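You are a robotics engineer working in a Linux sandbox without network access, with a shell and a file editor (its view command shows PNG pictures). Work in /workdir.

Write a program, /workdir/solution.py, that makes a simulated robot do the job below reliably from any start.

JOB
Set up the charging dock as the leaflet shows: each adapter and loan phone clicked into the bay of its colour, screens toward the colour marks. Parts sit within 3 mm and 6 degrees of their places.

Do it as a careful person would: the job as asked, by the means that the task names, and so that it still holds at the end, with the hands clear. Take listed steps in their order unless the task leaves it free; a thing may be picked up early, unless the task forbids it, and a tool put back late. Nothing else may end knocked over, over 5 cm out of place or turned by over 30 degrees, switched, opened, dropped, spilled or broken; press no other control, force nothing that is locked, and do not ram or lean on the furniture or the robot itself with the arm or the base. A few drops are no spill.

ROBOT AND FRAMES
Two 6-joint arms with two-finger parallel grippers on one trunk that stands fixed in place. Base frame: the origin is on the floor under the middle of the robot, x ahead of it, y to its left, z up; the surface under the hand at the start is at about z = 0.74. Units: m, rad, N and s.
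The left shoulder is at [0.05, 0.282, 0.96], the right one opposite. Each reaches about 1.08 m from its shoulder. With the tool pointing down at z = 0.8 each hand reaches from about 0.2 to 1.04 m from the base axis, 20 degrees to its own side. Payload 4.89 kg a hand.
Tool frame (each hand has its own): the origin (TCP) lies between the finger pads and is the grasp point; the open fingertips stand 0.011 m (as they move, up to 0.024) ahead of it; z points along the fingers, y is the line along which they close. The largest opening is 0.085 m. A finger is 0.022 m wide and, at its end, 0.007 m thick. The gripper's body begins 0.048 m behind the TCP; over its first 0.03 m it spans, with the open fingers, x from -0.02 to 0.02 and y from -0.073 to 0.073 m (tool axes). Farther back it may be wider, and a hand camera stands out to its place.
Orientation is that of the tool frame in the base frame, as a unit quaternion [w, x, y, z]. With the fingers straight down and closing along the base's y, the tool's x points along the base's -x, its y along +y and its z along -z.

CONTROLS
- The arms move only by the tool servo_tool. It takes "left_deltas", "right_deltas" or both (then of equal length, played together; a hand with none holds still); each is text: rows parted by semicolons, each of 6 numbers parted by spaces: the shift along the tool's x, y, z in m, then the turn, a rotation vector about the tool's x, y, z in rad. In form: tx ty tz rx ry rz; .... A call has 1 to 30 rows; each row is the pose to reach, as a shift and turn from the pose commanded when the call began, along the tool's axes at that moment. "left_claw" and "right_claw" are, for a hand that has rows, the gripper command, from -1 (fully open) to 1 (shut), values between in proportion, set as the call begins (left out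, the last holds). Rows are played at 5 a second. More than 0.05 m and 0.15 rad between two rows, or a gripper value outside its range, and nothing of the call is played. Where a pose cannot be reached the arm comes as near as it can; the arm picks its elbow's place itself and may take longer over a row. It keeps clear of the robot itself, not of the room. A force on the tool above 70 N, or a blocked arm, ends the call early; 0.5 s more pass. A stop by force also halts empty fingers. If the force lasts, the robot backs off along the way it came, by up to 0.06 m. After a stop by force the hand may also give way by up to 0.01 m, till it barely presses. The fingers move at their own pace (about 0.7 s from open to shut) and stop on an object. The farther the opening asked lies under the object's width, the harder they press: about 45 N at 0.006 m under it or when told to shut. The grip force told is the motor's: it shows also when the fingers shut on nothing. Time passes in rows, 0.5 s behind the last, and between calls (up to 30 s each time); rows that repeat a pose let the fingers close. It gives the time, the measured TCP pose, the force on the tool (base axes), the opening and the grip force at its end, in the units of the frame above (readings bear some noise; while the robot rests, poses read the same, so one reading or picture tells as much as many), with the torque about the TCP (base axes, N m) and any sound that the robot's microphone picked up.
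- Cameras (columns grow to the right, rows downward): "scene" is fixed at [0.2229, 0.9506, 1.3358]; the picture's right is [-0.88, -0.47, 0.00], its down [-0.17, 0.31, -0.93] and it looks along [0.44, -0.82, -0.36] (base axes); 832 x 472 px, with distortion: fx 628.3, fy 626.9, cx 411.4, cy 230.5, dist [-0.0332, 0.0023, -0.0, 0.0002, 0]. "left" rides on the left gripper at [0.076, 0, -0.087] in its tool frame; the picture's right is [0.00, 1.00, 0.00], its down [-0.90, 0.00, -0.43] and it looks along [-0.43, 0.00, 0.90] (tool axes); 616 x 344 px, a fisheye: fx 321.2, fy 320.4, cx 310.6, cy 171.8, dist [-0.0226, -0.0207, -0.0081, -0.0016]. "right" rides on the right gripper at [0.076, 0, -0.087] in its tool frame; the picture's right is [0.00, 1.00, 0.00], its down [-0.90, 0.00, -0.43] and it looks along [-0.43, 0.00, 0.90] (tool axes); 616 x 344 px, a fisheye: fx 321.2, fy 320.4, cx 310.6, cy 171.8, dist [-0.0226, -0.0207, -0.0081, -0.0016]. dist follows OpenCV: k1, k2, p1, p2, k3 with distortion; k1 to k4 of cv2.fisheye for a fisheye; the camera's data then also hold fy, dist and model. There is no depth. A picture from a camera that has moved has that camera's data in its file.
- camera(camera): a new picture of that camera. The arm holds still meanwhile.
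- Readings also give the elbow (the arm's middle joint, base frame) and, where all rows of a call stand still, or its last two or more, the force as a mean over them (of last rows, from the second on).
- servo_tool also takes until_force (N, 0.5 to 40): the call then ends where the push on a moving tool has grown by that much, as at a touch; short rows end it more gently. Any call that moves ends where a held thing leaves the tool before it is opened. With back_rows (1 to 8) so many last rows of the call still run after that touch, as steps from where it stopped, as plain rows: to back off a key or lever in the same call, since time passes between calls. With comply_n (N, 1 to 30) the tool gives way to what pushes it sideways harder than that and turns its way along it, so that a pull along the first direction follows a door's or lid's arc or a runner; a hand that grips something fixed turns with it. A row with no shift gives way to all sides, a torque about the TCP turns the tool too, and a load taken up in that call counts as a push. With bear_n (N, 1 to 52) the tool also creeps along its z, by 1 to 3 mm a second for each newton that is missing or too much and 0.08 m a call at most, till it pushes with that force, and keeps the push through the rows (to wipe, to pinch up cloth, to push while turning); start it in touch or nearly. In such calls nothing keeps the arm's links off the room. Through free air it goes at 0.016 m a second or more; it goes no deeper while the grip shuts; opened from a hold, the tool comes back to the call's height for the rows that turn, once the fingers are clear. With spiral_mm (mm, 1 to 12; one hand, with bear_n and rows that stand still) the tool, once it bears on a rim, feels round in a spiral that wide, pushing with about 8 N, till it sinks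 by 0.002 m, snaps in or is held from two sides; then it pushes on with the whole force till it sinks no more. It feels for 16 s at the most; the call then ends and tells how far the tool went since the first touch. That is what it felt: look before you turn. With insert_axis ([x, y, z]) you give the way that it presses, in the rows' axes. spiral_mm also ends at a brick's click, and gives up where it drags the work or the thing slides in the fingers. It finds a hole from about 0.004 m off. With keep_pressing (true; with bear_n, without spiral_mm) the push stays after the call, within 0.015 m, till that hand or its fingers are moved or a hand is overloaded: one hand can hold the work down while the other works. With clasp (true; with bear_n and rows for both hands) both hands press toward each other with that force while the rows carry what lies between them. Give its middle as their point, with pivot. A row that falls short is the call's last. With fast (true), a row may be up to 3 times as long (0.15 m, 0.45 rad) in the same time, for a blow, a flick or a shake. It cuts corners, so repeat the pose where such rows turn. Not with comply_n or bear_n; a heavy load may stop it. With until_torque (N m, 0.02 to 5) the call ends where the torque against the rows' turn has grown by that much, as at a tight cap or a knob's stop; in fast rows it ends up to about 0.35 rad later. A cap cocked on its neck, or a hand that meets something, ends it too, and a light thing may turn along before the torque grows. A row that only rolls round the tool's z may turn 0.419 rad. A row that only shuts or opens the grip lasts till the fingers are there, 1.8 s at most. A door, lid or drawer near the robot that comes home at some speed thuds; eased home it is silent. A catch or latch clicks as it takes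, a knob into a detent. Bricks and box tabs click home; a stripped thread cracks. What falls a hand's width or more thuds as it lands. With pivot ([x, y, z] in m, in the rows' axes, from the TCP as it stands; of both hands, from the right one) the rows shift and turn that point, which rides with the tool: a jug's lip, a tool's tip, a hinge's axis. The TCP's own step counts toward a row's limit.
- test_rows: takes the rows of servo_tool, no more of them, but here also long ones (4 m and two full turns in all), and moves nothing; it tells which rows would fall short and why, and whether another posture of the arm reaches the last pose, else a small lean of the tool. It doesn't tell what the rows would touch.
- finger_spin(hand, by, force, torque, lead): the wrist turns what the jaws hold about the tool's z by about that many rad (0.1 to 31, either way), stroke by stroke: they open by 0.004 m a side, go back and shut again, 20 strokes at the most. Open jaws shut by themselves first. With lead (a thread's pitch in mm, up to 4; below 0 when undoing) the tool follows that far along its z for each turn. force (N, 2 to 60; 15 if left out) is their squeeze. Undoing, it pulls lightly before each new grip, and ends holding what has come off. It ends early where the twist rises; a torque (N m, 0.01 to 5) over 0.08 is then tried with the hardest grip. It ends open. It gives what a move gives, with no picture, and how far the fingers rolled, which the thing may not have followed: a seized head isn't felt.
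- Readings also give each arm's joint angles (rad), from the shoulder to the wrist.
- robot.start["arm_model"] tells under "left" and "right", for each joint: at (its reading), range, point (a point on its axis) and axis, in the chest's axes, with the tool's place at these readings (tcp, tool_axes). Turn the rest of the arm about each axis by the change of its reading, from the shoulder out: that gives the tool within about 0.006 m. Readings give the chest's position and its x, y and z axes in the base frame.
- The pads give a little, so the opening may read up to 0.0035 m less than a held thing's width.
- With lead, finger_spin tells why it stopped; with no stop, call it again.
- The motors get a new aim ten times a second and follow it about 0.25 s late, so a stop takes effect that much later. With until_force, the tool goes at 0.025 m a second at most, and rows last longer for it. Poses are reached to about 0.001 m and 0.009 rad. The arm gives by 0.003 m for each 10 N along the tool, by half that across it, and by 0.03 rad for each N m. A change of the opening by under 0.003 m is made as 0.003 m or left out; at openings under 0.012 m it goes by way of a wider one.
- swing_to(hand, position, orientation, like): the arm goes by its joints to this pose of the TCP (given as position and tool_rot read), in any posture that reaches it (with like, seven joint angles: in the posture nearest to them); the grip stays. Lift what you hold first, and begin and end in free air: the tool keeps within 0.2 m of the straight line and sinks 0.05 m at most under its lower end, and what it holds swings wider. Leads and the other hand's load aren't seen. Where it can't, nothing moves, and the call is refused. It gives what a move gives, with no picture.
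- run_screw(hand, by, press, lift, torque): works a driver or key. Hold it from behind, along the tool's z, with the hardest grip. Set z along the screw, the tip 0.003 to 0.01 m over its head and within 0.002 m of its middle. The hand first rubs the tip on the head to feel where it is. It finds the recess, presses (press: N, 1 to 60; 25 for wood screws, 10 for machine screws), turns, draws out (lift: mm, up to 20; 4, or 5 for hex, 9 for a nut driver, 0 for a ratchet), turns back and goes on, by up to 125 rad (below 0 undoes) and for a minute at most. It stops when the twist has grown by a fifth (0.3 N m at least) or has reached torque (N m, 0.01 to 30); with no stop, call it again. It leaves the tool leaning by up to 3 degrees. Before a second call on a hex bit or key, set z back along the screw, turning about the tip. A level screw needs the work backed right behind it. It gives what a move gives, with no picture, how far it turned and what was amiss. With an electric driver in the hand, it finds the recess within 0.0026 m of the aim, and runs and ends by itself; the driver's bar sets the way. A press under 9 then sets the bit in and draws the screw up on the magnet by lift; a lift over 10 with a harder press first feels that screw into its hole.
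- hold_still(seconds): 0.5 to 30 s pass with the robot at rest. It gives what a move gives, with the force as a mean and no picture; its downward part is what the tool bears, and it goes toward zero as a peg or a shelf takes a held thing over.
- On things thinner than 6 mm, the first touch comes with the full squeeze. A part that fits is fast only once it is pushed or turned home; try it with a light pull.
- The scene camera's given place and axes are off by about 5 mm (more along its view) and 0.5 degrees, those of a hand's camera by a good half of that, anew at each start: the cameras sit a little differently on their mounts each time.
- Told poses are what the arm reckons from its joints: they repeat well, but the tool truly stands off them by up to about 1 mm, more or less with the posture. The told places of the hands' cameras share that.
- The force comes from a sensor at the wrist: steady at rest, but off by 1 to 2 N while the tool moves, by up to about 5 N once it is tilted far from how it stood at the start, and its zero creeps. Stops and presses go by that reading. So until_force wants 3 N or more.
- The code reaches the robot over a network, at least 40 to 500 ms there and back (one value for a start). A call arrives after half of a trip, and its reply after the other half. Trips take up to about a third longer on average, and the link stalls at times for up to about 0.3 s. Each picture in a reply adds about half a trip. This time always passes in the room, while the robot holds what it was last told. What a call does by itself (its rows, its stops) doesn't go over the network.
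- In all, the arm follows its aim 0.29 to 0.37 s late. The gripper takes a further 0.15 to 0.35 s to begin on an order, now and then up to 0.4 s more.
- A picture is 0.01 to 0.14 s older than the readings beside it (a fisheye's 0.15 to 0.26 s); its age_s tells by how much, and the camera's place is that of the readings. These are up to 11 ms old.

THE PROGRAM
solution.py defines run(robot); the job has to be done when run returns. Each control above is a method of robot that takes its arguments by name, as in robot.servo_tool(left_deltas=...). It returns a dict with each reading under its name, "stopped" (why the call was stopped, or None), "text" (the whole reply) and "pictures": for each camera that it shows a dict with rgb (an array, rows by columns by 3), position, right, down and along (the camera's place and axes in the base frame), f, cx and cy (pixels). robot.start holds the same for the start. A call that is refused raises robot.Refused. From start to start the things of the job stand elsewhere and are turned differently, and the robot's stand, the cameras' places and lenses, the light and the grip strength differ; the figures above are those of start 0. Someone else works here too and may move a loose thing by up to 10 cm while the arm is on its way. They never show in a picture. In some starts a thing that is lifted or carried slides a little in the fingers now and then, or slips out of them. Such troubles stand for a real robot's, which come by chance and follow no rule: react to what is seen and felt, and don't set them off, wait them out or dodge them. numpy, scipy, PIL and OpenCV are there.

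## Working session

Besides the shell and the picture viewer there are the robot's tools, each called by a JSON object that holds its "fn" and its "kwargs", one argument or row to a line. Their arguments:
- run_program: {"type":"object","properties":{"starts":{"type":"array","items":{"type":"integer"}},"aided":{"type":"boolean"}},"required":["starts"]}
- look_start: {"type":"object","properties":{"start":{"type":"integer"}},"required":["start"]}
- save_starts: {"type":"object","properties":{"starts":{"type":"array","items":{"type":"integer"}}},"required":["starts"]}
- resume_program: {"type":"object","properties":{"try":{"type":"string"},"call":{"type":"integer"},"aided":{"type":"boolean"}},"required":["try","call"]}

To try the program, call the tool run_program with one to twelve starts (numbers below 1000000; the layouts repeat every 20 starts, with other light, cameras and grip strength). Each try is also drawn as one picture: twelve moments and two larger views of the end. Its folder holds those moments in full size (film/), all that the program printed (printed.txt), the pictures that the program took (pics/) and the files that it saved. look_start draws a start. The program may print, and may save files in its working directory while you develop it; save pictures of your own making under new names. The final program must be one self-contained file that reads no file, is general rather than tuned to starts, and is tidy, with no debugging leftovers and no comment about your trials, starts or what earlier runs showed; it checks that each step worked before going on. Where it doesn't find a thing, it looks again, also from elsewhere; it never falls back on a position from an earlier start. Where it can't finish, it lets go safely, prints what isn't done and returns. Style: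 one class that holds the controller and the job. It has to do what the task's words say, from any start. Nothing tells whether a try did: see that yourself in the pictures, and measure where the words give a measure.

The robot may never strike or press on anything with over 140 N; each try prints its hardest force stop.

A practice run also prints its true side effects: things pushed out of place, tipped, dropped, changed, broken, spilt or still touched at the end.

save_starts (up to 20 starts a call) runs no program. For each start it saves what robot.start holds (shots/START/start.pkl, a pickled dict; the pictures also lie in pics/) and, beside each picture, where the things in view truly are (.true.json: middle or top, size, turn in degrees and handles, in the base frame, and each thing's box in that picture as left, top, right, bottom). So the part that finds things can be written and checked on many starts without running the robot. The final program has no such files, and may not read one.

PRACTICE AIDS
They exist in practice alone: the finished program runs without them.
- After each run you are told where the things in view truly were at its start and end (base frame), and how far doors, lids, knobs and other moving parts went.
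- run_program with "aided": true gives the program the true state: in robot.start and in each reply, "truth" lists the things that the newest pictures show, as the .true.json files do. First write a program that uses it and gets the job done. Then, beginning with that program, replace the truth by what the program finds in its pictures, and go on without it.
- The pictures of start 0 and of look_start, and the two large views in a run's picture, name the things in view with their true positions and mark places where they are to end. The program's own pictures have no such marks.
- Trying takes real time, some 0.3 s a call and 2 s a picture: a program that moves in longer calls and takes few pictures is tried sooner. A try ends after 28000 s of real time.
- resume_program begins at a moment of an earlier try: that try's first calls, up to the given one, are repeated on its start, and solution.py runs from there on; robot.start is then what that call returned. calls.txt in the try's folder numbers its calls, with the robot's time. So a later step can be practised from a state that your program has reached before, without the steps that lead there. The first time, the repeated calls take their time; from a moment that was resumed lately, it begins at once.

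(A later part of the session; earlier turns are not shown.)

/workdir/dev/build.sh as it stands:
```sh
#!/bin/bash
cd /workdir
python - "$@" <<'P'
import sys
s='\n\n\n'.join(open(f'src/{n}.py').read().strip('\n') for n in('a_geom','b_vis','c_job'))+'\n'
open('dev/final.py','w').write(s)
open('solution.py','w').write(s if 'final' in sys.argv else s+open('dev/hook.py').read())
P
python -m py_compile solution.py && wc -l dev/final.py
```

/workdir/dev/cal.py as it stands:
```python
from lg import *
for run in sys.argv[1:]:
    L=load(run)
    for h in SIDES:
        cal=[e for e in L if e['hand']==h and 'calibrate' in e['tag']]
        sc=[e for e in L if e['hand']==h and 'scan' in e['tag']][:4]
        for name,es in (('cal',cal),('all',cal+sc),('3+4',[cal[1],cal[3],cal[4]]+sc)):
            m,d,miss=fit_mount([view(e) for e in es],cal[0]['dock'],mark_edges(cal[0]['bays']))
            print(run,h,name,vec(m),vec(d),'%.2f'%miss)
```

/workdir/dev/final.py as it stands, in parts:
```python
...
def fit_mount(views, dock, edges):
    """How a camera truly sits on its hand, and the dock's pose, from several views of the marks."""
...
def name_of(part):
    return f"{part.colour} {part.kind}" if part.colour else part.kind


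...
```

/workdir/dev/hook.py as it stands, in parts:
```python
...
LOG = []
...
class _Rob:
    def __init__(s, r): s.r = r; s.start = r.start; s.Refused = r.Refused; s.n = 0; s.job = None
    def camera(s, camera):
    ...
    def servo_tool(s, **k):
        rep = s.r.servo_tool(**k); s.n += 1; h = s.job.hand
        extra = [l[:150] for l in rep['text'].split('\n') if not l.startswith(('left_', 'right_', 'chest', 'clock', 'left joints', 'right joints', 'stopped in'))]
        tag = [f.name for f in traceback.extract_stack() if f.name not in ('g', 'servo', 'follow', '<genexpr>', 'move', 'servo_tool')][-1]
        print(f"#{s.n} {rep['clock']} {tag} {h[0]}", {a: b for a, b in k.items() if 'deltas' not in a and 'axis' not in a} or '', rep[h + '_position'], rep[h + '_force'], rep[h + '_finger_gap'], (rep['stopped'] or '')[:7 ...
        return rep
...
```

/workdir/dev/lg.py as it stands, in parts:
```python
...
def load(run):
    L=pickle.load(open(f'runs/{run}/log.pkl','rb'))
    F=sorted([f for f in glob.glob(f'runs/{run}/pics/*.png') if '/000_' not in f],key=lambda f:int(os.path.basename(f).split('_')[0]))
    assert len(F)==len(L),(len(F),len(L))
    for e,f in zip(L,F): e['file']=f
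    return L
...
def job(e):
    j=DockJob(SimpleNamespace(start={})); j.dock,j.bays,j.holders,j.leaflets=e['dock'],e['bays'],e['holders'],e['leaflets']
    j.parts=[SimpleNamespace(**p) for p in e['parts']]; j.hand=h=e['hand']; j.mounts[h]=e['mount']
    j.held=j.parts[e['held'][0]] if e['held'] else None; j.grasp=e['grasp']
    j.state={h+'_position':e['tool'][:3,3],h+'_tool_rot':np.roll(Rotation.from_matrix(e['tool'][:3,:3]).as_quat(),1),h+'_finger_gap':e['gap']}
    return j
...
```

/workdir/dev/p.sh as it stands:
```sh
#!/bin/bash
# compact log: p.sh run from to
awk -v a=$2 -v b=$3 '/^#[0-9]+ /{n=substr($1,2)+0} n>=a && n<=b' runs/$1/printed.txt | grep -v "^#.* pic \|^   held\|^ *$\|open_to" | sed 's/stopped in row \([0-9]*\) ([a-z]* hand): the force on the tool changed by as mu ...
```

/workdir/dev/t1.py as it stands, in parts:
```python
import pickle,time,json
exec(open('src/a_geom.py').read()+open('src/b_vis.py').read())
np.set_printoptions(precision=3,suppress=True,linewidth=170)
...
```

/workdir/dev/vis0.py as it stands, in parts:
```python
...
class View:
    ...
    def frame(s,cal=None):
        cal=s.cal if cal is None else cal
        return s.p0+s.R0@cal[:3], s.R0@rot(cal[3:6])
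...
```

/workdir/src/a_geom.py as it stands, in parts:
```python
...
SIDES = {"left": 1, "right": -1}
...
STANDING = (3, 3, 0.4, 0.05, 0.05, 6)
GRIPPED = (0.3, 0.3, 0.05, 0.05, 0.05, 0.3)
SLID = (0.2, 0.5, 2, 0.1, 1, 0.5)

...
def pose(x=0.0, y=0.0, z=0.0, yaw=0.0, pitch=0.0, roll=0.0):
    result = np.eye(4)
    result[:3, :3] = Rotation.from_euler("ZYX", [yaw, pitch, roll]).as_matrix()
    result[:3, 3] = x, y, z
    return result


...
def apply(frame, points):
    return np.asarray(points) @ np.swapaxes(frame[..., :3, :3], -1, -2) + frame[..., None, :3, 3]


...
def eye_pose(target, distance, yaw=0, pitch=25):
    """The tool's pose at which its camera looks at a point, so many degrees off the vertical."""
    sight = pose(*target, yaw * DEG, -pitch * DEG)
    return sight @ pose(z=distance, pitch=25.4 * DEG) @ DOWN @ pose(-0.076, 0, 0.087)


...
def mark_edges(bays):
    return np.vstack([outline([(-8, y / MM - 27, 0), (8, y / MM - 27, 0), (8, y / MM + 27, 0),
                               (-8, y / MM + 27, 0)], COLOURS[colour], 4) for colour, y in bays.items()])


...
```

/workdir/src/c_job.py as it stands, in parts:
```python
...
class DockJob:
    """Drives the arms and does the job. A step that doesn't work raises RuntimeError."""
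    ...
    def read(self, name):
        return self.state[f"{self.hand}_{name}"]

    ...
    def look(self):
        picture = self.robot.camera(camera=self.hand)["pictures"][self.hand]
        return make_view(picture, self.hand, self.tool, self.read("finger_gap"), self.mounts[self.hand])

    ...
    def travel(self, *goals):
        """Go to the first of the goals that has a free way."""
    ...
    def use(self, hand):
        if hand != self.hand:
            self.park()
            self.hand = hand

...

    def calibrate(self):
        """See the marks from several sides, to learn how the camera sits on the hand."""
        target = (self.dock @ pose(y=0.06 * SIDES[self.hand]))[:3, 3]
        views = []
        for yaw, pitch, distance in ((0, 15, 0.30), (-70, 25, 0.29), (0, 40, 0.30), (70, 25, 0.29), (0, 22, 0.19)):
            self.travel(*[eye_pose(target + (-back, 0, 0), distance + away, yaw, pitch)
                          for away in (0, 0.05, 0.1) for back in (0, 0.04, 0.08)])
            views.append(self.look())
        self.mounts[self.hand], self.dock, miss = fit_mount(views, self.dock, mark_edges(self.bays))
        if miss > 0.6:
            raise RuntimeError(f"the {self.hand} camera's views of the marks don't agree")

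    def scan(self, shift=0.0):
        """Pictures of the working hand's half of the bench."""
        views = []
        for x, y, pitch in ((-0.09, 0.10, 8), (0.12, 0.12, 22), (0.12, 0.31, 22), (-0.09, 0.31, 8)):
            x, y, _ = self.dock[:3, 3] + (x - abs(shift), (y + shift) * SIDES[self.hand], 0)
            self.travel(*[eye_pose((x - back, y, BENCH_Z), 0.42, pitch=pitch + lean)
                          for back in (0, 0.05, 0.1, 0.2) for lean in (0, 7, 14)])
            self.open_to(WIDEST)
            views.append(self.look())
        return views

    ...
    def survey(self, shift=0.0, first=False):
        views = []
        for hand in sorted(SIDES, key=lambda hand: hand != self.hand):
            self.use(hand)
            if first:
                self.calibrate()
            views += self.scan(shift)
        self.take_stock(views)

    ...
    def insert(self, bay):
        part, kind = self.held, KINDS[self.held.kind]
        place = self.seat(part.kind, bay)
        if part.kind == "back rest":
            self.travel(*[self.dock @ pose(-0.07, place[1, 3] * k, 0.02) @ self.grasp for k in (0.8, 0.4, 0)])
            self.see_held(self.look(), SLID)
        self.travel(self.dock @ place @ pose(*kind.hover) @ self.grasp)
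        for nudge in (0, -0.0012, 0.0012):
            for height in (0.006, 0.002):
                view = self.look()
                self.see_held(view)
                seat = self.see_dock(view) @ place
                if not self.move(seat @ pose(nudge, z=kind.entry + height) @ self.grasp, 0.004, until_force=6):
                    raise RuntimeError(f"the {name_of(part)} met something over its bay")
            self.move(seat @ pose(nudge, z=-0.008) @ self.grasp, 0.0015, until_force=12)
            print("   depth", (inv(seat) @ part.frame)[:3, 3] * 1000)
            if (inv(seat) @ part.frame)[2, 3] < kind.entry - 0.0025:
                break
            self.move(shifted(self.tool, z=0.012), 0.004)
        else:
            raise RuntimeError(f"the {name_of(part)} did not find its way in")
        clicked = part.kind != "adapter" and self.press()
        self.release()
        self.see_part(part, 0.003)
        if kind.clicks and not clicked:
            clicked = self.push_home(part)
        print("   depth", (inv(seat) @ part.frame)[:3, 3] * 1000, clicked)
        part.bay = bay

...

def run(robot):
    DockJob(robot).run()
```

```bash
cd /workdir && python dev/cal.py 012_start0 012_start2 011_start0 011_start2; ls runs/008_start0 runs/008_start0/pics | head -40
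```

```text
012_start0 left cal [-2.43  0.95 -3.91 -0.04 -0.06 -0.67] [840.12 -50.29 754.    -0.2   -0.     0.62] 0.14
012_start0 left all [-2.4   0.75 -4.61 -0.1  -0.07 -0.06] [839.51 -50.44 754.    -0.01  -0.01   0.06] 0.14
012_start0 left 3+4 [-2.52  0.56 -4.98 -0.16 -0.05 -0.02] [839.43 -50.5  754.    -0.02  -0.     0.01] 0.13
012_start0 right cal [-1.89  3.28 -2.23 -0.12 -0.07 -0.32] [839.35 -50.06 753.99  -0.06  -0.01  -0.02] 0.09
012_start0 right all [-2.45  2.77 -2.56 -0.22  0.04 -0.24] [839.34 -50.09 754.     0.08  -0.01  -0.04] 0.13
012_start0 right 3+4 [-2.42  2.73 -2.68 -0.25  0.04 -0.28] [839.32 -50.13 754.     0.04  -0.01  -0.01] 0.12
012_start2 left cal [-1.38  1.07  0.62  0.17  0.33 -0.67] [739.26  49.27 754.    -0.11  -0.02   0.66] 0.13
012_start2 left all [-0.32  1.49 -0.22  0.27  0.12 -0.06] [738.62  49.26 754.    -0.05  -0.02   0.02] 0.19
012_start2 left 3+4 [-0.4   1.45 -0.42  0.29  0.14 -0.09] [738.58  49.25 754.    -0.06  -0.02   0.05] 0.16
012_start2 right cal [ 2.66  0.95  0.88 -0.22  0.04 -0.25] [738.97  49.91 754.    -0.03  -0.01   0.22] 0.10
012_start2 right all [ 2.54  0.6   0.87 -0.29  0.06 -0.01] [739.16  49.92 754.     0.08  -0.01   0.03] 0.12
012_start2 right 3+4 [ 2.55  0.63  0.82 -0.31  0.06 -0.03] [739.18  49.88 754.     0.06  -0.01   0.04] 0.12
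011_start0 left cal [-2.81  0.04 -3.87 -0.19  0.04 -0.3 ] [839.43 -50.32 754.    -0.04  -0.     0.26] 0.18
011_start0 left all [-2.45  0.4  -4.63 -0.09 -0.03 -0.06] [839.18 -50.4  754.    -0.01  -0.     0.02] 0.19
011_start0 left 3+4 [-2.55  0.29 -4.96 -0.1  -0.   -0.07] [839.11 -50.51 754.    -0.05  -0.     0.02] 0.13
011_start0 right cal [-1.92  3.65 -2.38 -0.04 -0.1  -0.17] [839.49 -50.21 753.99   0.01  -0.    -0.15] 0.11
011_start0 right all [-2.52  3.24 -2.6  -0.13  0.03 -0.23] [839.36 -50.26 754.     0.07  -0.01  -0.05] 0.14
011_start0 right 3+4 [-2.51  3.21 -2.65 -0.15  0.03 -0.26] [839.33 -50.29 754.     0.01  -0.    -0.03] 0.14
011_start2 left cal [-1.54  1.65  0.64  0.27  0.36 -0.45] [739.23  49.36 754.    -0.    -0.01   0.47] 0.11
011_start2 left all [-0.39  1.45 -0.48  0.22  0.13  0.04] [738.66  49.24 754.    -0.01  -0.01  -0.07] 0.22
011_start2 left 3+4 [-0.48  1.42 -0.87  0.21  0.15  0.05] [738.63  49.19 754.    -0.02  -0.02  -0.07] 0.17
011_start2 right cal [ 2.28  1.04  1.13 -0.16  0.09 -0.09] [739.09  49.69 754.     0.    -0.01   0.07] 0.10
011_start2 right all [ 2.34  0.67  0.84 -0.24  0.08  0.06] [739.21  49.78 754.     0.08  -0.02  -0.05] 0.16
011_start2 right 3+4 [ 2.39  0.68  0.7  -0.26  0.07  0.03] [739.22  49.82 754.     0.02  -0.01  -0.03] 0.15
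runs/008_start0:
calls.txt
film
film.png
log.pkl
pics
printed.txt
solution.py

runs/008_start0/pics:
000_left.json
000_left.png
000_right.json
000_right.png
000_scene.json
000_scene.png
004_left.json
004_left.png
007_right.json
007_right.png
009_left.json
009_left.png
011_right.json
011_right.png
014_right.json
014_right.png
016_left.json
016_left.png
018_right.json
018_right.png
021_left.json
021_left.png
```

```bash
cd /workdir && python - <<'P'
s=open('src/c_job.py').read()
a=s.index("    def calibrate(self):"); b=s.index("    def scan(self")
s=s[:a]+'''    def calibrate(self):
        """See the marks from several sides, to learn how the camera sits on the hand. Returns the scan's views."""
        target = (self.dock @ pose(y=0.06 * SIDES[self.hand]))[:3, 3]
        near = []
        for yaw, pitch, distance in ((-70, 25, 0.29), (0, 40, 0.30), (70, 25, 0.29), (0, 22, 0.19)):
            self.travel(*[eye_pose(target + (-back, 0, 0), distance + away, yaw, pitch)
                          for away in (0, 0.05, 0.1) for back in (0, 0.04, 0.08)])
            near.append(self.look())
        views = self.scan()
        self.mounts[self.hand], self.dock, miss = fit_mount(near + views, self.dock, mark_edges(self.bays))
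        if miss > 0.6:
            raise RuntimeError(f"the {self.hand} camera's views of the marks don't agree")
        return views

'''+s[b:]
s=s.replace("""            if first:
                self.calibrate()
            views += self.scan(shift)
""","""            views += self.calibrate() if first else self.scan(shift)
""")
s=s.replace("""        for nudge in (0, -0.0012, 0.0012):""","""        for nudge in ((0, 0), (-0.0012, 0), (0.0012, 0), (0, 0.0015), (0, -0.0015)):""").replace("pose(nudge, z=","pose(*nudge, ")
open('src/c_job.py','w').write(s)
s=open('src/a_geom.py').read()
s=s.replace("GRIPPED = (0.3, 0.3, 0.05, 0.05, 0.05, 0.3)","GRIPPED = (0.3, 0.3, 0.05, 0.15, 0.05, 0.3)").replace("SLID = (0.2, 0.5, 2, 0.1, 1, 0.5)","SLID = (0.2, 0.5, 2, 0.2, 1, 0.5)")
open('src/a_geom.py','w').write(s)
s=open('dev/hook.py').read()
s=s.replace("""        print(f"#{s.n} {rep['clock']}""","""        s.last = rep
        if 'left the tool' in (rep['stopped'] or ''): s.lost = s.job.held
        print(f"#{s.n} {rep['clock']}""")
s=s.replace("s.job = None","s.job = None; s.lost = None")
s=s.replace("def run(robot):","""_sv = DockJob.survey
def _survey(self, *a, **k):
    _sv(self, *a, **k)
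    part, self.robot.lost = self.robot.lost, None
    if part is None: return
    c = [x for e in LOG[-8:] for x in (e['truth'] or []) if x['name'].endswith(part.kind) and not any(norm(x['centre'][:2] - p.frame[:2, 3]) < .008 and p.kind == part.kind for p in self.parts)]
    if not c: return print('FALLEN none', name_of(part))
    t = min(c, key=lambda x: norm(x['centre'] - part.frame[:3, 3]))
    print('FALLEN', name_of(part), apply(inv(self.dock), [t['centre']])[0] * 1000, t['turn'] if 'turn' in t else t, t['tilt'], 'from', apply(inv(self.dock), [part.frame[:3, 3]])[0] * 1000)
    self.use('left' if t['centre'][1] > 0 else 'right')
    for yaw, pitch in ((0, 10), (-90, 45), (-60, 65), (0, 65), (60, 65), (90, 45)):
        try:
            self.travel(*[eye_pose(t['centre'], d, yaw, pitch - l) for l in (0, 15, 30) for d in (.2, .25)]); self.look()
        except RuntimeError: pass
DockJob.survey = _survey
def run(robot):""")
open('dev/hook.py','w').write(s)
P
dev/build.sh; python - <<'P'
import sys; sys.path.insert(0,'/workdir/dev')
import os; os.chdir('/workdir')
from lg import *
L=load('012_start2')
print([x for x in L[-1]['truth'] if 'rest' in x['name']][:1])
for e in L:
    for x in e['truth']:
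        if x['name']=='back rest' and x['tilt']>50: print(e['n'],x); break
    else: continue
    break
P
```

```text
1006 dev/final.py
[{'name': 'back rest', 'centre': [0.657, -0.088, 0.745], 'size': [0.048, 0.009, 0.076], 'yaw': -85.0, 'tilt': 90, 'foot_top_z': [0.74, 0.749]}]
156 {'name': 'back rest', 'centre': [0.657, -0.088, 0.745], 'size': [0.048, 0.009, 0.076], 'yaw': -85.0, 'tilt': 90, 'foot_top_z': [0.74, 0.749]}
```

{"fn": "run_program", "kwargs": {
  "starts": [1,3,4,5,6,7,8,9],
  "aided": true
}}

```text
start 1: the program ran to its end; ended at 435 s after 285 calls; force stops 0; side effects: none; picture: runs/013_start1/film.png
truly, at the start (base frame, m): back rest middle [0.73, -0.159, 0.79], turned -107.0 degrees; back rest middle [0.776, -0.173, 0.79], turned -107.0 degrees; back rest middle [0.822, -0.187, 0.79], turned -107.0 degrees; back rest middle [0.868, -0.2, 0.79], turned -107.0 degrees; charging adapter middle [0.638, -0.187, 0.752], turned -149.0 degrees; loan phone middle [0.741, 0.396, 0.814], turned -112.0 degrees; charging adapter middle [0.636, 0.084, 0.752], turned -107.0 degrees; loan phone middle [0.83, 0.36, 0.814], turned -112.0 degrees; charging adapter middle [0.635, -0.006, 0.752], turned 173.0 degrees; loan phone middle [0.697, 0.414, 0.814], turned -112.0 degrees; charging adapter middle [0.759, 0.133, 0.752], turned -7.0 degrees; loan phone middle [0.786, 0.378, 0.814], turned -112.0 degrees; black plug middle [0.461, -0.386, 0.746], turned 0.0 degrees; red plug middle [0.606, -0.374, 0.746], turned 0.0 degrees; power supply middle [0.715, -0.405, 0.795], turned -90.0 degrees; yellow plug middle [0.561, -0.484, 0.746], turned 0.0 degrees
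truly, at the end (base frame, m): back rest middle [0.825, 0.232, 0.792], turned -90.0 degrees; back rest middle [0.825, 0.144, 0.792], turned -90.0 degrees; back rest middle [0.824, 0.056, 0.792], turned -90.0 degrees; back rest middle [0.825, -0.032, 0.792], turned -90.0 degrees; charging adapter middle [0.815, 0.232, 0.766], turned -90.0 degrees; loan phone middle [0.816, 0.232, 0.834], turned -90.0 degrees; charging adapter middle [0.636, 0.084, 0.752], turned -107.0 degrees; loan phone middle [0.816, 0.144, 0.825], turned -89.0 degrees; charging adapter middle [0.635, -0.006, 0.752], turned 173.0 degrees; loan phone middle [0.697, 0.414, 0.814], turned -112.0 degrees; charging adapter middle [0.815, -0.032, 0.766], turned 90.0 degrees; loan phone middle [0.815, -0.032, 0.834], turned -90.0 degrees; black plug middle [0.461, -0.386, 0.746], turned 0.0 degrees; white plug middle [0.516, -0.518, 0.744], turned 0.0 degrees; yellow plug middle [0.561, -0.484, 0.746], turned 0.0 degrees; red plug middle [0.606, -0.374, 0.746], turned 0.0 degrees
                                                                                                                                                                                                                                                                                                                                                                                                                                                                                                                                                                                                                                                                                                                                                                                                                                                                                                                                                                                                                                                                                                                                                                                                                                                                                                                                                                                          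                                                                                                                                                                                                                                                                                                                                                                                                                                                                                                                                                                                                                                                                                                                                                                                                                                                                                                                                                                                                                                                                                                         
END 434.7 wall 413 cpu 12 {'adapter': ['yellow', 'green'], 'back rest': [], 'phone': ['green']}

start 3: the program ran to its end; ended at 569 s after 304 calls; force stops 0; side effects: none; picture: runs/013_start3/film.png
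truly, at the start (base frame, m): back rest middle [0.671, -0.339, 0.79], turned -109.0 degrees; back rest middle [0.716, -0.355, 0.79], turned -109.0 degrees; back rest middle [0.761, -0.37, 0.79], turned -109.0 degrees; back rest middle [0.807, -0.386, 0.79], turned -109.0 degrees; charging adapter middle [0.586, -0.217, 0.752], turned -72.0 degrees; loan phone middle [0.64, 0.205, 0.814], turned -80.0 degrees; charging adapter middle [0.527, 0.105, 0.752], turned -108.0 degrees; loan phone middle [0.734, 0.222, 0.814], turned -80.0 degrees; charging adapter middle [0.647, 0.0, 0.752], turned -112.0 degrees; loan phone middle [0.592, 0.196, 0.814], turned -80.0 degrees; charging adapter middle [0.614, 0.318, 0.752], turned -144.0 degrees; loan phone middle [0.687, 0.214, 0.814], turned -80.0 degrees; phone holder middle [0.663, 0.209, 0.757], turned -80.0 degrees; power supply middle [0.615, -0.555, 0.795], turned -90.0 degrees; red plug middle [0.506, -0.524, 0.746], turned 0.0 degrees; back rest holder middle [0.742, -0.364, 0.757], turned -109.0 degrees
truly, at the end (base frame, m): back rest middle [0.725, 0.082, 0.792], turned -90.0 degrees; back rest middle [0.725, -0.006, 0.792], turned -90.0 degrees; back rest middle [0.725, -0.094, 0.792], turned -90.0 degrees; back rest middle [0.725, -0.182, 0.792], turned -90.0 degrees; charging adapter middle [0.586, -0.217, 0.752], turned -72.0 degrees; loan phone middle [0.715, 0.082, 0.825], turned -91.0 degrees; charging adapter middle [0.715, -0.006, 0.766], turned -90.0 degrees; loan phone middle [0.715, -0.006, 0.834], turned -90.0 degrees; charging adapter middle [0.715, -0.094, 0.766], turned -90.0 degrees; loan phone middle [0.715, -0.094, 0.834], turned -90.0 degrees; charging adapter middle [0.715, -0.182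, 0.766], turned -90.0 degrees; loan phone middle [0.715, -0.182, 0.834], turned -90.0 degrees; thumb nut middle [0.39, 0.446, 0.747], turned -90.0 degrees; rubber buffer middle [0.46, 0.446, 0.745], turned -90.0 degrees; thumb nut middle [0.39, 0.504, 0.747], turned -90.0 degrees; rubber buffer middle [0.46, 0.504, 0.745], turned -90.0 degrees
                                                                                                                                                                                                                                                                                                                                                                                                                                                                                                                                                                                                                                                                                                                                                                                                                                                                                                                                                                                                                                                                                                                                                                                                                                                                                                                                                                                                                                                                                                                                                                                                                                                                                                                                                                                                                                                                                                                                                                                                                                                                                                                                     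                                                                                                                                                                                                                                                                                                                                                                                 
END 569.0 wall 491 cpu 13 {'adapter': ['red'], 'back rest': [], 'phone': []}

start 4: the program ran to its end; ended at 552 s after 316 calls; force stops 0; side effects: none; picture: runs/013_start4/film.png
truly, at the start (base frame, m): back rest middle [0.614, -0.369, 0.79], turned -90.0 degrees; back rest middle [0.662, -0.369, 0.79], turned -90.0 degrees; back rest middle [0.71, -0.369, 0.79], turned -90.0 degrees; back rest middle [0.758, -0.368, 0.79], turned -90.0 degrees; charging adapter middle [0.764, -0.284, 0.752], turned 127.0 degrees; loan phone middle [0.673, 0.163, 0.814], turned -53.0 degrees; charging adapter middle [0.651, 0.029, 0.752], turned 173.0 degrees; loan phone middle [0.75, 0.222, 0.814], turned -53.0 degrees; charging adapter middle [0.666, -0.118, 0.752], turned -74.0 degrees; loan phone middle [0.635, 0.134, 0.814], turned -53.0 degrees; charging adapter middle [0.706, -0.009, 0.752], turned -60.0 degrees; loan phone middle [0.712, 0.193, 0.814], turned -53.0 degrees; power supply middle [0.665, -0.555, 0.795], turned -90.0 degrees; red plug middle [0.556, -0.524, 0.746], turned 0.0 degrees; phone holder middle [0.692, 0.178, 0.757], turned -53.0 degrees; back rest holder middle [0.689, -0.369, 0.757], turned -90.0 degrees
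truly, at the end (base frame, m): back rest middle [0.775, 0.082, 0.792], turned -90.0 degrees; back rest middle [0.775, -0.006, 0.792], turned -90.0 degrees; back rest middle [0.775, -0.094, 0.792], turned -90.0 degrees; back rest middle [0.775, -0.182, 0.792], turned -90.0 degrees; charging adapter middle [0.765, 0.082, 0.766], turned 90.0 degrees; loan phone middle [0.765, 0.082, 0.834], turned -90.0 degrees; charging adapter middle [0.765, -0.006, 0.766], turned 90.0 degrees; loan phone middle [0.765, -0.006, 0.834], turned -90.0 degrees; charging adapter middle [0.765, -0.094, 0.766], turned -90.0 degrees; loan phone middle [0.765, -0.094, 0.834], turned -91.0 degrees; charging adapter middle [0.765, -0.182, 0.766], turned -90.0 degrees; loan phone middle [0.765, -0.182, 0.834], turned -90.0 degrees; thumb nut middle [0.44, 0.446, 0.747], turned -90.0 degrees; rubber buffer middle [0.51, 0.446, 0.745], turned -90.0 degrees; rubber buffer middle [0.51, 0.504, 0.745], turned -90.0 degrees; black plug middle [0.411, -0.536, 0.746], turned 0.0 degrees
                                                                                                                                                                                                                                                                                                                                                                                                                                                                                                                                                                                                                                                                                                                                                                                                                                                                                                                                                                                                                                                                                                                                                                                                                                                                                                                                                                                  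                                                                                                                                                                                                                                                                                                                                                                                                                                                                                                                                                                                                                                                                                                                                                                                                                                                                                                                                                                                                                                                                                                                                         
END 551.8 wall 503 cpu 12 {'adapter': [], 'back rest': [], 'phone': []}

start 5: the program ran to its end; ended at 531 s after 321 calls; force stops 0; side effects: none; picture: runs/013_start5/film.png
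truly, at the start (base frame, m): back rest middle [0.646, -0.163, 0.79], turned -103.0 degrees; back rest middle [0.693, -0.174, 0.79], turned -103.0 degrees; back rest middle [0.74, -0.185, 0.79], turned -103.0 degrees; back rest middle [0.787, -0.195, 0.79], turned -103.0 degrees; charging adapter middle [0.556, -0.16, 0.752], turned 15.0 degrees; loan phone middle [0.633, 0.401, 0.814], turned -81.0 degrees; charging adapter middle [0.708, 0.321, 0.752], turned -172.0 degrees; loan phone middle [0.728, 0.415, 0.814], turned -81.0 degrees; charging adapter middle [0.643, 0.176, 0.752], turned 87.0 degrees; loan phone middle [0.586, 0.394, 0.814], turned -81.0 degrees; charging adapter middle [0.636, 0.065, 0.752], turned -21.0 degrees; loan phone middle [0.681, 0.408, 0.814], turned -81.0 degrees; phone holder middle [0.657, 0.404, 0.757], turned -81.0 degrees; back rest holder middle [0.72, -0.18, 0.757], turned -103.0 degrees; power supply middle [0.615, -0.405, 0.795], turned -90.0 degrees; red plug middle [0.506, -0.374, 0.746], turned 0.0 degrees
truly, at the end (base frame, m): back rest middle [0.725, 0.232, 0.792], turned -90.0 degrees; back rest middle [0.725, 0.144, 0.792], turned -90.0 degrees; back rest middle [0.725, 0.056, 0.792], turned -90.0 degrees; back rest middle [0.725, -0.032, 0.792], turned -90.0 degrees; charging adapter middle [0.715, 0.232, 0.766], turned 90.0 degrees; loan phone middle [0.715, 0.232, 0.834], turned -89.0 degrees; charging adapter middle [0.715, 0.144, 0.766], turned 90.0 degrees; loan phone middle [0.715, 0.144, 0.834], turned -90.0 degrees; charging adapter middle [0.715, 0.056, 0.766], turned 90.0 degrees; loan phone middle [0.715, 0.056, 0.834], turned -90.0 degrees; charging adapter middle [0.715, -0.032, 0.766], turned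 -91.0 degrees; loan phone middle [0.715, -0.032, 0.834], turned -90.0 degrees; black plug middle [0.361, -0.386, 0.746], turned 0.0 degrees; red plug middle [0.506, -0.374, 0.746], turned 0.0 degrees; power supply middle [0.615, -0.405, 0.795], turned -90.0 degrees; yellow plug middle [0.461, -0.484, 0.746], turned 0.0 degrees
                                                                                                                                                                                                                                                                                                                                                                                                                                                                                                                                                                                                                                                                                                                                                                                                                                                                                                                                                                                                                                                                                                                                                                                                                                                                                                                                                                                                                                                                                                                                                                                                                                                                                                                                                                                                                                                                                                                                                                                                                                                                                                                                                      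                                                                                                                                                                                                                                                                                                                                                                     
END 530.5 wall 485 cpu 12 {'adapter': [], 'back rest': [], 'phone': []}

start 6: the program ran to its end; ended at 531 s after 284 calls; force stops 0; side effects: ld rest2 is still touched; picture: runs/013_start6/film.png
truly, at the start (base frame, m): back rest middle [0.79, -0.193, 0.79], turned -92.0 degrees; back rest middle [0.838, -0.195, 0.79], turned -92.0 degrees; back rest middle [0.886, -0.196, 0.79], turned -92.0 degrees; back rest middle [0.934, -0.198, 0.79], turned -92.0 degrees; charging adapter middle [0.807, 0.099, 0.752], turned -165.0 degrees; loan phone middle [0.762, 0.39, 0.814], turned -80.0 degrees; charging adapter middle [0.793, 0.157, 0.752], turned -167.0 degrees; loan phone middle [0.857, 0.406, 0.814], turned -80.0 degrees; charging adapter middle [0.815, -0.009, 0.752], turned 102.0 degrees; loan phone middle [0.715, 0.382, 0.814], turned -80.0 degrees; charging adapter middle [0.859, -0.123, 0.752], turned -104.0 degrees; loan phone middle [0.81, 0.398, 0.814], turned -80.0 degrees; white plug middle [0.566, -0.518, 0.744], turned 0.0 degrees; black plug middle [0.511, -0.386, 0.746], turned 0.0 degrees; yellow plug middle [0.611, -0.484, 0.746], turned 0.0 degrees
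truly, at the end (base frame, m): back rest middle [0.874, 0.232, 0.792], turned -90.0 degrees; back rest middle [0.876, 0.144, 0.792], turned -90.0 degrees; back rest middle [0.874, 0.144, 0.867], turned -90.0 degrees; back rest middle [0.934, -0.198, 0.79], turned -92.0 degrees; charging adapter middle [0.865, 0.232, 0.766], turned -90.0 degrees; loan phone middle [0.762, 0.39, 0.814], turned -80.0 degrees; charging adapter middle [0.865, 0.144, 0.766], turned -90.0 degrees; loan phone middle [0.857, 0.406, 0.814], turned -80.0 degrees; charging adapter middle [0.865, 0.056, 0.766], turned 90.0 degrees; loan phone middle [0.715, 0.382, 0.814], turned -80.0 degrees; charging adapter middle [0.865, -0.032, 0.766], turned -90.0 degrees; loan phone middle [0.81, 0.398, 0.814], turned -80.0 degrees; leaflet middle [1.029, 0.125, 0.873], turned -89.0 degrees; phone holder middle [0.786, 0.394, 0.757], turned -80.0 degrees; back rest holder middle [0.865, -0.196, 0.757], turned -92.0 degrees; thumb nut middle [0.54, 0.596, 0.747], turned -90.0 degrees
                                                                                                                                                                                                                                                                                                                                                                                                                                                                                                                                                                                                                                                                                                                                                                                                                                                                                                                                                                                                                                                                                                                                                                                                                                                                                                                                                                                        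                                                                                                                                                                                                                                                                                                                                                                                                                                                                                                                                                                                                                                                                                                                                                                                                                                                                                                                                                                                                                                                                        
END 530.8 wall 431 cpu 15 {'adapter': [], 'back rest': ['yellow', 'green', 'white'], 'phone': ['red', 'yellow', 'green', 'white']}

start 7: the program ran to its end; ended at 549 s after 363 calls; force stops 0; side effects: none; picture: runs/013_start7/film.png
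truly, at the start (base frame, m): back rest middle [0.567, -0.252, 0.79], turned -83.0 degrees; back rest middle [0.615, -0.246, 0.79], turned -83.0 degrees; back rest middle [0.663, -0.241, 0.79], turned -83.0 degrees; back rest middle [0.71, -0.235, 0.79], turned -83.0 degrees; charging adapter middle [0.561, 0.009, 0.752], turned -144.0 degrees; loan phone middle [0.587, 0.37, 0.814], turned -118.0 degrees; charging adapter middle [0.719, 0.098, 0.752], turned 88.0 degrees; loan phone middle [0.672, 0.325, 0.814], turned -118.0 degrees; charging adapter middle [0.475, -0.116, 0.752], turned -20.0 degrees; loan phone middle [0.545, 0.393, 0.814], turned -118.0 degrees; charging adapter middle [0.52, 0.018, 0.752], turned -52.0 degrees; loan phone middle [0.63, 0.348, 0.814], turned -118.0 degrees; back rest holder middle [0.642, -0.243, 0.757], turned -83.0 degrees; phone holder middle [0.609, 0.359, 0.757], turned -118.0 degrees; power supply middle [0.565, -0.455, 0.795], turned -90.0 degrees; red plug middle [0.456, -0.424, 0.746], turned 0.0 degrees
truly, at the end (base frame, m): back rest middle [0.675, 0.182, 0.792], turned -90.0 degrees; back rest middle [0.675, 0.094, 0.792], turned -90.0 degrees; back rest middle [0.675, 0.006, 0.792], turned -90.0 degrees; back rest middle [0.675, -0.082, 0.792], turned -90.0 degrees; charging adapter middle [0.665, 0.182, 0.766], turned 90.0 degrees; loan phone middle [0.666, 0.182, 0.834], turned -90.0 degrees; charging adapter middle [0.665, 0.094, 0.766], turned 90.0 degrees; loan phone middle [0.665, 0.094, 0.834], turned -90.0 degrees; charging adapter middle [0.665, 0.006, 0.766], turned -90.0 degrees; loan phone middle [0.666, 0.006, 0.834], turned -90.0 degrees; charging adapter middle [0.665, -0.082, 0.766],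 turned -90.0 degrees; loan phone middle [0.665, -0.082, 0.834], turned -90.0 degrees; power supply middle [0.565, -0.455, 0.795], turned -90.0 degrees; red plug middle [0.456, -0.424, 0.746], turned 0.0 degrees; black plug middle [0.311, -0.436, 0.746], turned 0.0 degrees; yellow plug middle [0.411, -0.534, 0.746], turned 0.0 degrees
                                                                                                                                                                                                                                                                                                                                                                                                                                                                                                                                                                                                                                                                                                                                                                                                                                                                                                                                                                                                                                                                                                                                                                                                                                                                                                                                                                                                                                                                                                                                                                                                                                                                                                                                                                                                                                                                                                                                                                                                                                                                                                                                               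                                                                                                                                                                                                                                                                                                                                                                            
END 548.8 wall 515 cpu 18 {'adapter': [], 'back rest': [], 'phone': []}

start 8: the program ran to its end; ended at 588 s after 330 calls; force stops 0; side effects: none; picture: runs/013_start8/film.png
truly, at the start (base frame, m): back rest middle [0.767, -0.358, 0.79], turned -86.0 degrees; back rest middle [0.815, -0.354, 0.79], turned -86.0 degrees; back rest middle [0.863, -0.351, 0.79], turned -86.0 degrees; back rest middle [0.911, -0.347, 0.79], turned -86.0 degrees; charging adapter middle [0.685, -0.208, 0.752], turned 45.0 degrees; loan phone middle [0.721, 0.254, 0.814], turned -70.0 degrees; charging adapter middle [0.692, 0.045, 0.752], turned 20.0 degrees; loan phone middle [0.811, 0.287, 0.814], turned -70.0 degrees; charging adapter middle [0.721, -0.043, 0.752], turned 60.0 degrees; loan phone middle [0.676, 0.237, 0.814], turned -70.0 degrees; charging adapter middle [0.733, 0.013, 0.752], turned 128.0 degrees; loan phone middle [0.766, 0.27, 0.814], turned -70.0 degrees; power supply middle [0.715, -0.555, 0.795], turned -90.0 degrees; red plug middle [0.606, -0.524, 0.746], turned 0.0 degrees; current meter middle [0.715, -0.688, 0.788], turned -90.0 degrees; yellow plug middle [0.561, -0.634, 0.746], turned 0.0 degrees
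truly, at the end (base frame, m): back rest middle [0.825, 0.082, 0.792], turned -90.0 degrees; back rest middle [0.825, -0.006, 0.792], turned -90.0 degrees; back rest middle [0.825, -0.094, 0.792], turned -90.0 degrees; back rest middle [0.825, -0.182, 0.792], turned -90.0 degrees; charging adapter middle [0.815, 0.082, 0.766], turned 91.0 degrees; loan phone middle [0.815, 0.082, 0.834], turned -90.0 degrees; charging adapter middle [0.815, -0.006, 0.766], turned 90.0 degrees; loan phone middle [0.816, -0.006, 0.834], turned -90.0 degrees; charging adapter middle [0.815, -0.094, 0.766], turned 90.0 degrees; loan phone middle [0.815, -0.094, 0.834], turned -90.0 degrees; charging adapter middle [0.815, -0.182, 0.766], turned 90.0 degrees; loan phone middle [0.815, -0.182, 0.834], turned -88.0 degrees; thumb nut middle [0.49, 0.446, 0.747], turned -90.0 degrees; thumb nut middle [0.49, 0.504, 0.747], turned -90.0 degrees; rubber buffer middle [0.56, 0.446, 0.745], turned -90.0 degrees; black plug middle [0.461, -0.536, 0.746], turned 0.0 degrees
                                                                                                                                                                                                                                                                                                                                                                                                                                                                                                                                                                                                                                                                                                                                                                                                                                                                                                                                                                                                                                                                                                                                                                                                                                                                                                                                                                                        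                                                                                                                                                                                                                                                                                                                                                                                                                                                                                                                                                                                                                                                                                                                                                                                                                                                                                                                                                                                                                                                                                                                                   
END 588.3 wall 510 cpu 13 {'adapter': [], 'back rest': [], 'phone': []}

start 9: the program ran to its end; ended at 585 s after 325 calls; force stops 0; side effects: none; picture: runs/013_start9/film.png
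truly, at the start (base frame, m): back rest middle [0.659, -0.331, 0.79], turned -87.0 degrees; back rest middle [0.707, -0.329, 0.79], turned -87.0 degrees; back rest middle [0.755, -0.327, 0.79], turned -87.0 degrees; back rest middle [0.803, -0.324, 0.79], turned -87.0 degrees; charging adapter middle [0.655, -0.219, 0.752], turned 77.0 degrees; loan phone middle [0.728, 0.285, 0.814], turned -93.0 degrees; charging adapter middle [0.564, -0.202, 0.752], turned -20.0 degrees; loan phone middle [0.824, 0.28, 0.814], turned -93.0 degrees; charging adapter middle [0.586, -0.102, 0.752], turned 12.0 degrees; loan phone middle [0.68, 0.287, 0.814], turned -93.0 degrees; charging adapter middle [0.663, 0.157, 0.752], turned -103.0 degrees; loan phone middle [0.776, 0.282, 0.814], turned -93.0 degrees; power supply middle [0.615, -0.505, 0.795], turned -90.0 degrees; back rest holder middle [0.734, -0.328, 0.757], turned -87.0 degrees; red plug middle [0.506, -0.474, 0.746], turned 0.0 degrees; current meter middle [0.615, -0.638, 0.788], turned -90.0 degrees
truly, at the end (base frame, m): back rest middle [0.725, 0.132, 0.792], turned -90.0 degrees; back rest middle [0.725, 0.044, 0.792], turned -90.0 degrees; back rest middle [0.725, -0.044, 0.792], turned -90.0 degrees; back rest middle [0.725, -0.132, 0.792], turned -90.0 degrees; charging adapter middle [0.715, 0.132, 0.766], turned 90.0 degrees; loan phone middle [0.715, 0.132, 0.834], turned -90.0 degrees; charging adapter middle [0.715, 0.044, 0.766], turned -90.0 degrees; loan phone middle [0.715, 0.044, 0.834], turned -90.0 degrees; charging adapter middle [0.715, -0.044, 0.766], turned -91.0 degrees; loan phone middle [0.715, -0.044, 0.834], turned -90.0 degrees; charging adapter middle [0.715, -0.132, 0.766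], turned -91.0 degrees; loan phone middle [0.715, -0.132, 0.834], turned -91.0 degrees; rubber buffer middle [0.46, 0.496, 0.745], turned -90.0 degrees; black plug middle [0.361, -0.486, 0.746], turned 0.0 degrees; red plug middle [0.506, -0.474, 0.746], turned 0.0 degrees; power supply middle [0.615, -0.505, 0.795], turned -90.0 degrees
                                                                                                                                                                                                                                                                                                                                                                                                                                                                                                                                                                                                                                                                                                                                                                                                                                                                                                                                                                                                                                                                                                                                                                                                                                                                                                                                                                                                                                                                                                                                                                                                                                                                                                                                                                                                                                                                                                                                                                                                                                                                                                                                           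                                                                                                                                                                                                                                                                                                                                                                                
END 584.5 wall 512 cpu 13 {'adapter': [], 'back rest': [], 'phone': []}
```

```bash
cd /workdir; for s in 1 3 4 5 6 7 8 9; do echo "-- $s"; awk '/^#[0-9]+ /{n=$1} /Setback|Stopped|FALLEN|Trace|VIA/{print n, $0}' runs/013_start$s/printed.txt | cut -c1-150; done
python - <<'P'
import re,glob,numpy as np
for f in sorted(glob.glob('/workdir/runs/01[23]_*/printed.txt')):
    last=None;name=''
    for l in open(f):
        if l.startswith('== PLAN'): last=None; name=l[8:30]
        m=re.search(r'TRUE \[(.*?)\] (\d+)',l)
        if m:
            v=np.array(m.group(1).split(),float); t=int(m.group(2))
            if last is not None and (np.linalg.norm(v-last[0])>1.9 or abs(t-last[1])>1): print(f.split('/')[3],name,l.split()[:3],last,v,t)
            last=(v,t)
P
```

```text
-- 1
#68 == PLAN white adapter white left w 0.01 0.022 cost 1.77 [-0.  -8.  28.3  0.   0.  90. ] VIA 0.3s
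-- 3
-- 4
-- 5
-- 6
#78 == PLAN red adapter red left w 0.01 0.022 cost 1.86 [-0.  -8.  28.3  0.   0.  90. ] VIA 0.3s
#117 == PLAN green adapter green left w 0.026000000000000002 0.038000000000000006 cost 3.07 [-11.88   0.    36.08   0.   -30.     0.  ] VIA 0.3s
#158 == PLAN white adapter white right w 0.01 0.022 cost 0.89 [ 0.   0.  28.3  0.   0.  90. ] VIA 0.2s
#247 Setback: the back rest is not where it was.
#284 Setback: the right hand was held up on its way.
#284 Stopped: the right hand was held up on its way.
-- 7
#63 == PLAN yellow adapter yellow left w 0.026000000000000002 0.038000000000000006 cost 1.32 [ 8.    0.   27.76  0.    0.    0.  ] VIA 0.3s
#85 Setback: the fingers met something over the yellow adapter.
-- 8
-- 9
012_start0 yellow adapter yellow  ['#113', '175.6', 'travel'] (array([-0.87, -0.37,  1.07]), 0) [-20.92  41.67 -73.19] 0
012_start0 back rest yellow right ['#219', '339.2', 'press'] (array([-0.29, -0.26,  0.86]), 0) [-0.93 -0.21  1.57] 2
012_start0 back rest green right  ['#234', '361.9', 'travel'] (array([-0.84,  0.36, -0.13]), 1) [-0.14 -0.56  1.53] 1
012_start0 back rest white right  ['#269', '416.2', 'press'] (array([-0.49, -0.2 ,  0.88]), 0) [-1.22 -0.37  1.39] 2
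012_start2 back rest red left w 0 ['#151', '237.8', 'travel'] (array([0.84, 0.56, 0.24]), 1) [ -31.11  -53.22 -121.99] 90
013_start1 back rest red left w 0 ['#135', '198.7', 'press'] (array([0.42, 0.11, 1.27]), 1) [-0.97  0.02  5.1 ] 1
013_start1 back rest yellow left  ['#158', '233.7', 'press'] (array([ 0.38,  0.14, -0.17]), 1) [-0.87  0.22  5.35] 3
013_start1 back rest green right  ['#182', '273.0', 'press'] (array([ 0.76, -0.67,  0.36]), 0) [-0.79 -0.68  4.79] 2
013_start1 back rest white right  ['#207', '309.1', 'press'] (array([-0.73, -0.61,  1.01]), 1) [-0.53 -0.34  5.09] 0
013_start4 back rest red right w  ['#155', '262.6', 'press'] (array([-0.43, -0.55,  0.83]), 0) [-1.42 -0.73  6.97] 2
013_start4 back rest yellow right ['#178', '303.0', 'press'] (array([-1.21,  0.02,  1.19]), 0) [-1.61 -0.37  6.93] 2
013_start4 back rest green right  ['#201', '342.2', 'press'] (array([-0.31, -0.29,  1.41]), 0) [-1.62 -0.03  7.64] 3
013_start4 back rest white right  ['#226', '382.9', 'press'] (array([-0.46, -0.21,  0.81]), 1) [-1.81 -0.11  5.95] 3
013_start5 back rest red left w 0 ['#154', '254.5', 'press'] (array([-0.03,  0.72,  0.7 ]), 0) [-0.93  0.82  2.23] 3
013_start5 back rest yellow right ['#178', '295.9', 'press'] (array([ 0.79, -0.49,  0.63]), 0) [-0.22 -0.65  2.15] 3
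013_start5 back rest green right  ['#203', '335.6', 'press'] (array([1.05, 0.26, 1.07]), 0) [-0.3  -0.15  3.08] 3
013_start5 back rest white right  ['#228', '374.6', 'press'] (array([ 0.1 , -0.28,  0.9 ]), 0) [ 0.4  -0.38  3.28] 2
013_start6 back rest red left w 0 ['#219', '407.5', 'press'] (array([-0.42,  1.73,  0.37]), 0) [-1.65  1.98  6.18] 2
013_start6 back rest yellow right ['#244', '457.1', 'press'] (array([-0.55,  0.51,  0.69]), 0) [-1.61  0.3   6.07] 1
013_start6 back rest yellow right ['#284', '530.8', 'travel'] (array([-1.13, -0.11,  0.53]), 0) [-1.5   0.53 17.69] 3
013_start7 back rest red right w  ['#200', '298.4', 'press'] (array([-0.85, -0.22,  0.54]), 0) [-0.73 -0.1   5.16] 2
013_start7 back rest yellow right ['#222', '332.3', 'press'] (array([ 0.65,  0.16, -0.19]), 0) [-0.71 -0.17  4.85] 3
013_start7 back rest green right  ['#247', '368.0', 'press'] (array([-0.06, -0.18,  0.21]), 0) [-1.4  -0.36  4.83] 3
013_start7 back rest white right  ['#272', '403.1', 'press'] (array([-0.02, -0.19,  0.53]), 0) [-1.07 -0.26  5.46] 3
013_start8 red adapter red left w ['#49', '88.5', 'insert'] (array([-0.61, -0.72, -0.08]), 0) [ 0.29  1.02 -0.06] 0
013_start8 back rest red right w  ['#153', '271.0', 'press'] (array([0.48, 0.81, 0.16]), 0) [-1.01  0.82  4.39] 3
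013_start8 back rest yellow right ['#176', '312.1', 'press'] (array([-0.45,  1.06, -0.03]), 0) [-0.95  0.85  4.82] 3
013_start8 back rest green right  ['#201', '355.7', 'press'] (array([0.42, 0.77, 0.19]), 0) [-0.55  0.19  5.61] 3
013_start8 back rest white right  ['#226', '398.3', 'press'] (array([0.34, 0.64, 1.18]), 0) [-0.79  0.83  4.97] 1
013_start9 red adapter red right  ['#96', '169.1', 'travel'] (array([ 0.95, -0.22,  0.71]), 0) [ 1.07 -0.   -3.12] 0
013_start9 red adapter red right  ['#98', '171.7', 'insert'] (array([ 1.07, -0.  , -3.12]), 0) [ 0.78 -0.54 -0.46] 1
013_start9 back rest yellow right ['#180', '326.4', 'press'] (array([ 0.41, -0.61,  0.93]), 0) [-0.02 -0.92  1.34] 2
013_start9 back rest white right  ['#223', '399.6', 'travel'] (array([ 0.47, -0.19,  1.17]), 0) [ 0.56 -0.78 -1.74] 1
013_start9 back rest white right  ['#226', '403.6', 'insert'] (array([ 0.53, -1.03, -1.53]), 0) [ 0.31 -1.24  1.2 ] 1
```

```bash
cd /workdir && for s in 1 3; do grep "stock\|mount" runs/013_start$s/printed.txt | cut -c1-1200; done; dev/p.sh 013_start7 63 90; dev/p.sh 013_start6 243 248
```

```text
   mount [ 0.59  1.17  3.23 -0.07  0.04  0.21] [788.88  99.99 754.     0.    -0.01  -0.01]
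   mount [-1.25  1.65 -3.17 -0.32  0.28  0.35] [789.1   99.58 754.     0.02  -0.01  -0.09]
   stock 2 1 [('back rest', [732.0, -160.0, 751.0, -0.0, -1.0, -16.0]), ('back rest', [778.0, -173.0, 752.0, -0.0, -1.0, -17.0]), ('back rest', [824.0, -188.0, 751.0, -0.0, -1.0, -16.0]), ('back rest', [870.0, -201.0, 752.0, -0.0, -1.0, -17.0]), ('red phone', [742.0, 395.0, 752.0, 0.0, 0.0, -23.0]), ('white phone', [786.0, 377.0, 752.0, 0.0, 0.0, -23.0]), ('yellow phone', [831.0, 359.0, 752.0, 0.0, -0.0, -23.0]), ('red adapter', [638.0, -187.0, 740.0, -0.0, 0.0, 120.0]), ('white adapter', [759.0, 133.0, 740.0, 0.0, 0.0, 82.0])]
   mount [ 4.32  2.02  1.14  0.03 -0.06 -0.2 ] [689.12 -48.83 754.     0.05  -0.01   0.03]
   mount [ 2.29  0.83 -2.81 -0.07 -0.09  0.06] [689.13 -48.85 753.99   0.02  -0.02   0.02]
   stock 2 1 [('back rest', [674.0, -339.0, 751.0, -0.0, -1.0, -19.0]), ('back rest', [719.0, -355.0, 751.0, -0.0, -1.0, -18.0]), ('back rest', [764.0, -370.0, 752.0, -0.0, -1.0, -18.0]), ('back rest', [809.0, -386.0, 752.0, -0.0, -1.0, -18.0]), ('green phone', [592.0, 198.0, 752.0, 0.0, -0.0, 10.0]), ('red phone', [640.0, 206.0, 752.0, 0.0, -0.0, 10.0]), ('white phone', [687.0, 215.0, 752.0, 0.0, -0.0, 10.0]), ('yellow phone', [734.0, 223.0, 752.0, 0.0, -0.0, 10.0]), ('yellow adapter', [527.0, 106.0, 740.0, 0.0, -0.0, 163.0]), ('green adapter', [647.0, 1.0, 740.0, -0.0, -0.0, 160.0]), ('white adapter', [614.0, 320.0, 740.0, 0.0, 0.0, 127.0])]
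#63 89.8 push_home r  [0.6651, -0.0815, 0.8272] [0.0, -0.1, -0.5] 0.0148   
   depth [ 1.14  0.66 -1.16] True
== PLAN yellow adapter yellow left w 0.026000000000000002 0.038000000000000006 cost 1.32 [ 8.    0.   27.76  0.    0.    0.  ] VIA 0.3s
#64 94.2 travel r  [0.4188, -0.379, 1.0603] [0.7, -0.4, 0.1] 0.0148   
#66 100.1 travel l  [0.7284, 0.0971, 0.8124] [0.5, 0.3, 0.1] 0.0381   
   see_part yellow adapter [719.02  98.81 740.12] [-0.66  1.38  0.13 -0.    0.    2.  ] 0.94
#68 101.5 pick l  [0.7267, 0.0986, 0.7979] [-0.6, -0.6, 1.0] 0.0381   
#69 104.0 pick l {'uf': 5} [0.727, 0.0984, 0.7684] [-0.2, 0.0, 1.1] 0.0381   
   see_part yellow adapter [718.96  98.39 740.34] [-0.05 -0.42  0.21 -0.   -0.    0.27] 0.90
#71 105.2 pick l  [0.7268, 0.0984, 0.7677] [-0.4, -0.4, 0.5] 0.0381   
#72 106.6 pick l {'left_claw': 1.0} [0.7269, 0.0984, 0.7677] [-0.5, -0.6, 0.2] 0.026   
#73 108.5 pick l  [0.7267, 0.0983, 0.8131] [0.5, -0.4, 0.6] 0.026   TRUE [0.22 0.42 0.26] 0
   see_held yellow adapter [-0.14  0.83 -0.    0.01 -0.   -0.1 ] [0.86 0.91]
#75 110.8 travel l  [0.5776, 0.0485, 0.8118] [0.0, -0.3, 0.3] 0.026   TRUE [-0.52 -0.31 -0.44] 0
   see_held yellow adapter [-0.24  0.11 -0.    0.   -0.   -0.  ] [0.8  0.89]
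#77 114.0 set_down l {'uf': 5} [0.5774, 0.0486, 0.7713] [-0.1, -0.6, -0.1] 0.026   TRUE [-0.08 -0.52  0.07] 0
#78 115.7 set_down l {'uf': 3} [0.5778, 0.0494, 0.7675] [0.0, 0.2, 1.0] 0.026 STOP6  TRUE [ 0.55 -1.28 -0.15] 0
#80 118.4 release l  [0.5775, 0.0494, 0.8128] [-0.2, -0.4, 0.2] 0.034   
== PLAN yellow adapter yellow left w 0.026000000000000002 0.038000000000000006 cost -0.01 [-6.5   0.   29.26  0.    0.    0.  ]  0.0s
#82 120.8 travel l  [0.5626, 0.0506, 0.8137] [-0.5, -0.6, 1.2] 0.0381   
   see_part yellow adapter [569.74  50.03 740.23] [ 0.31 -0.18  0.08 -0.    0.    0.57] 0.86
#84 122.2 pick l  [0.5637, 0.0496, 0.7997] [0.3, 0.1, 0.5] 0.0381   
#85 124.6 pick l {'uf': 5} [0.5636, 0.05, 0.7748] [-0.1, -0.7, 2.5] 0.0381 STOP9  
Setback: the fingers met something over the yellow adapter.
#87 127.3 release l  [0.5638, 0.0499, 0.8197] [-0.9, 0.1, 0.5] 0.0461   
#88 129.7 travel l  [0.5364, 0.1498, 1.0503] [0.2, -1.1, 0.2] 0.0461   
#243 454.1 insert r {'uf': 12} [0.8723, 0.1435, 0.8221] [-0.3, -2.8, 10.1] 0.0481   TRUE [-0.55  0.51  0.69] 0
   depth [ 0.98  0.08 -0.8 ]
#244 457.1 press r {'bear_n': 28} [0.873, 0.1438, 0.8167] [-1.0, -2.8, 24.8] 0.0481   TRUE [-1.61  0.3   6.07] 1
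#246 461.4 release r  [0.873, 0.1438, 0.8442] [-1.0, -0.8, -0.8] 0.0568   
Setback: the back rest is not where it was.
```

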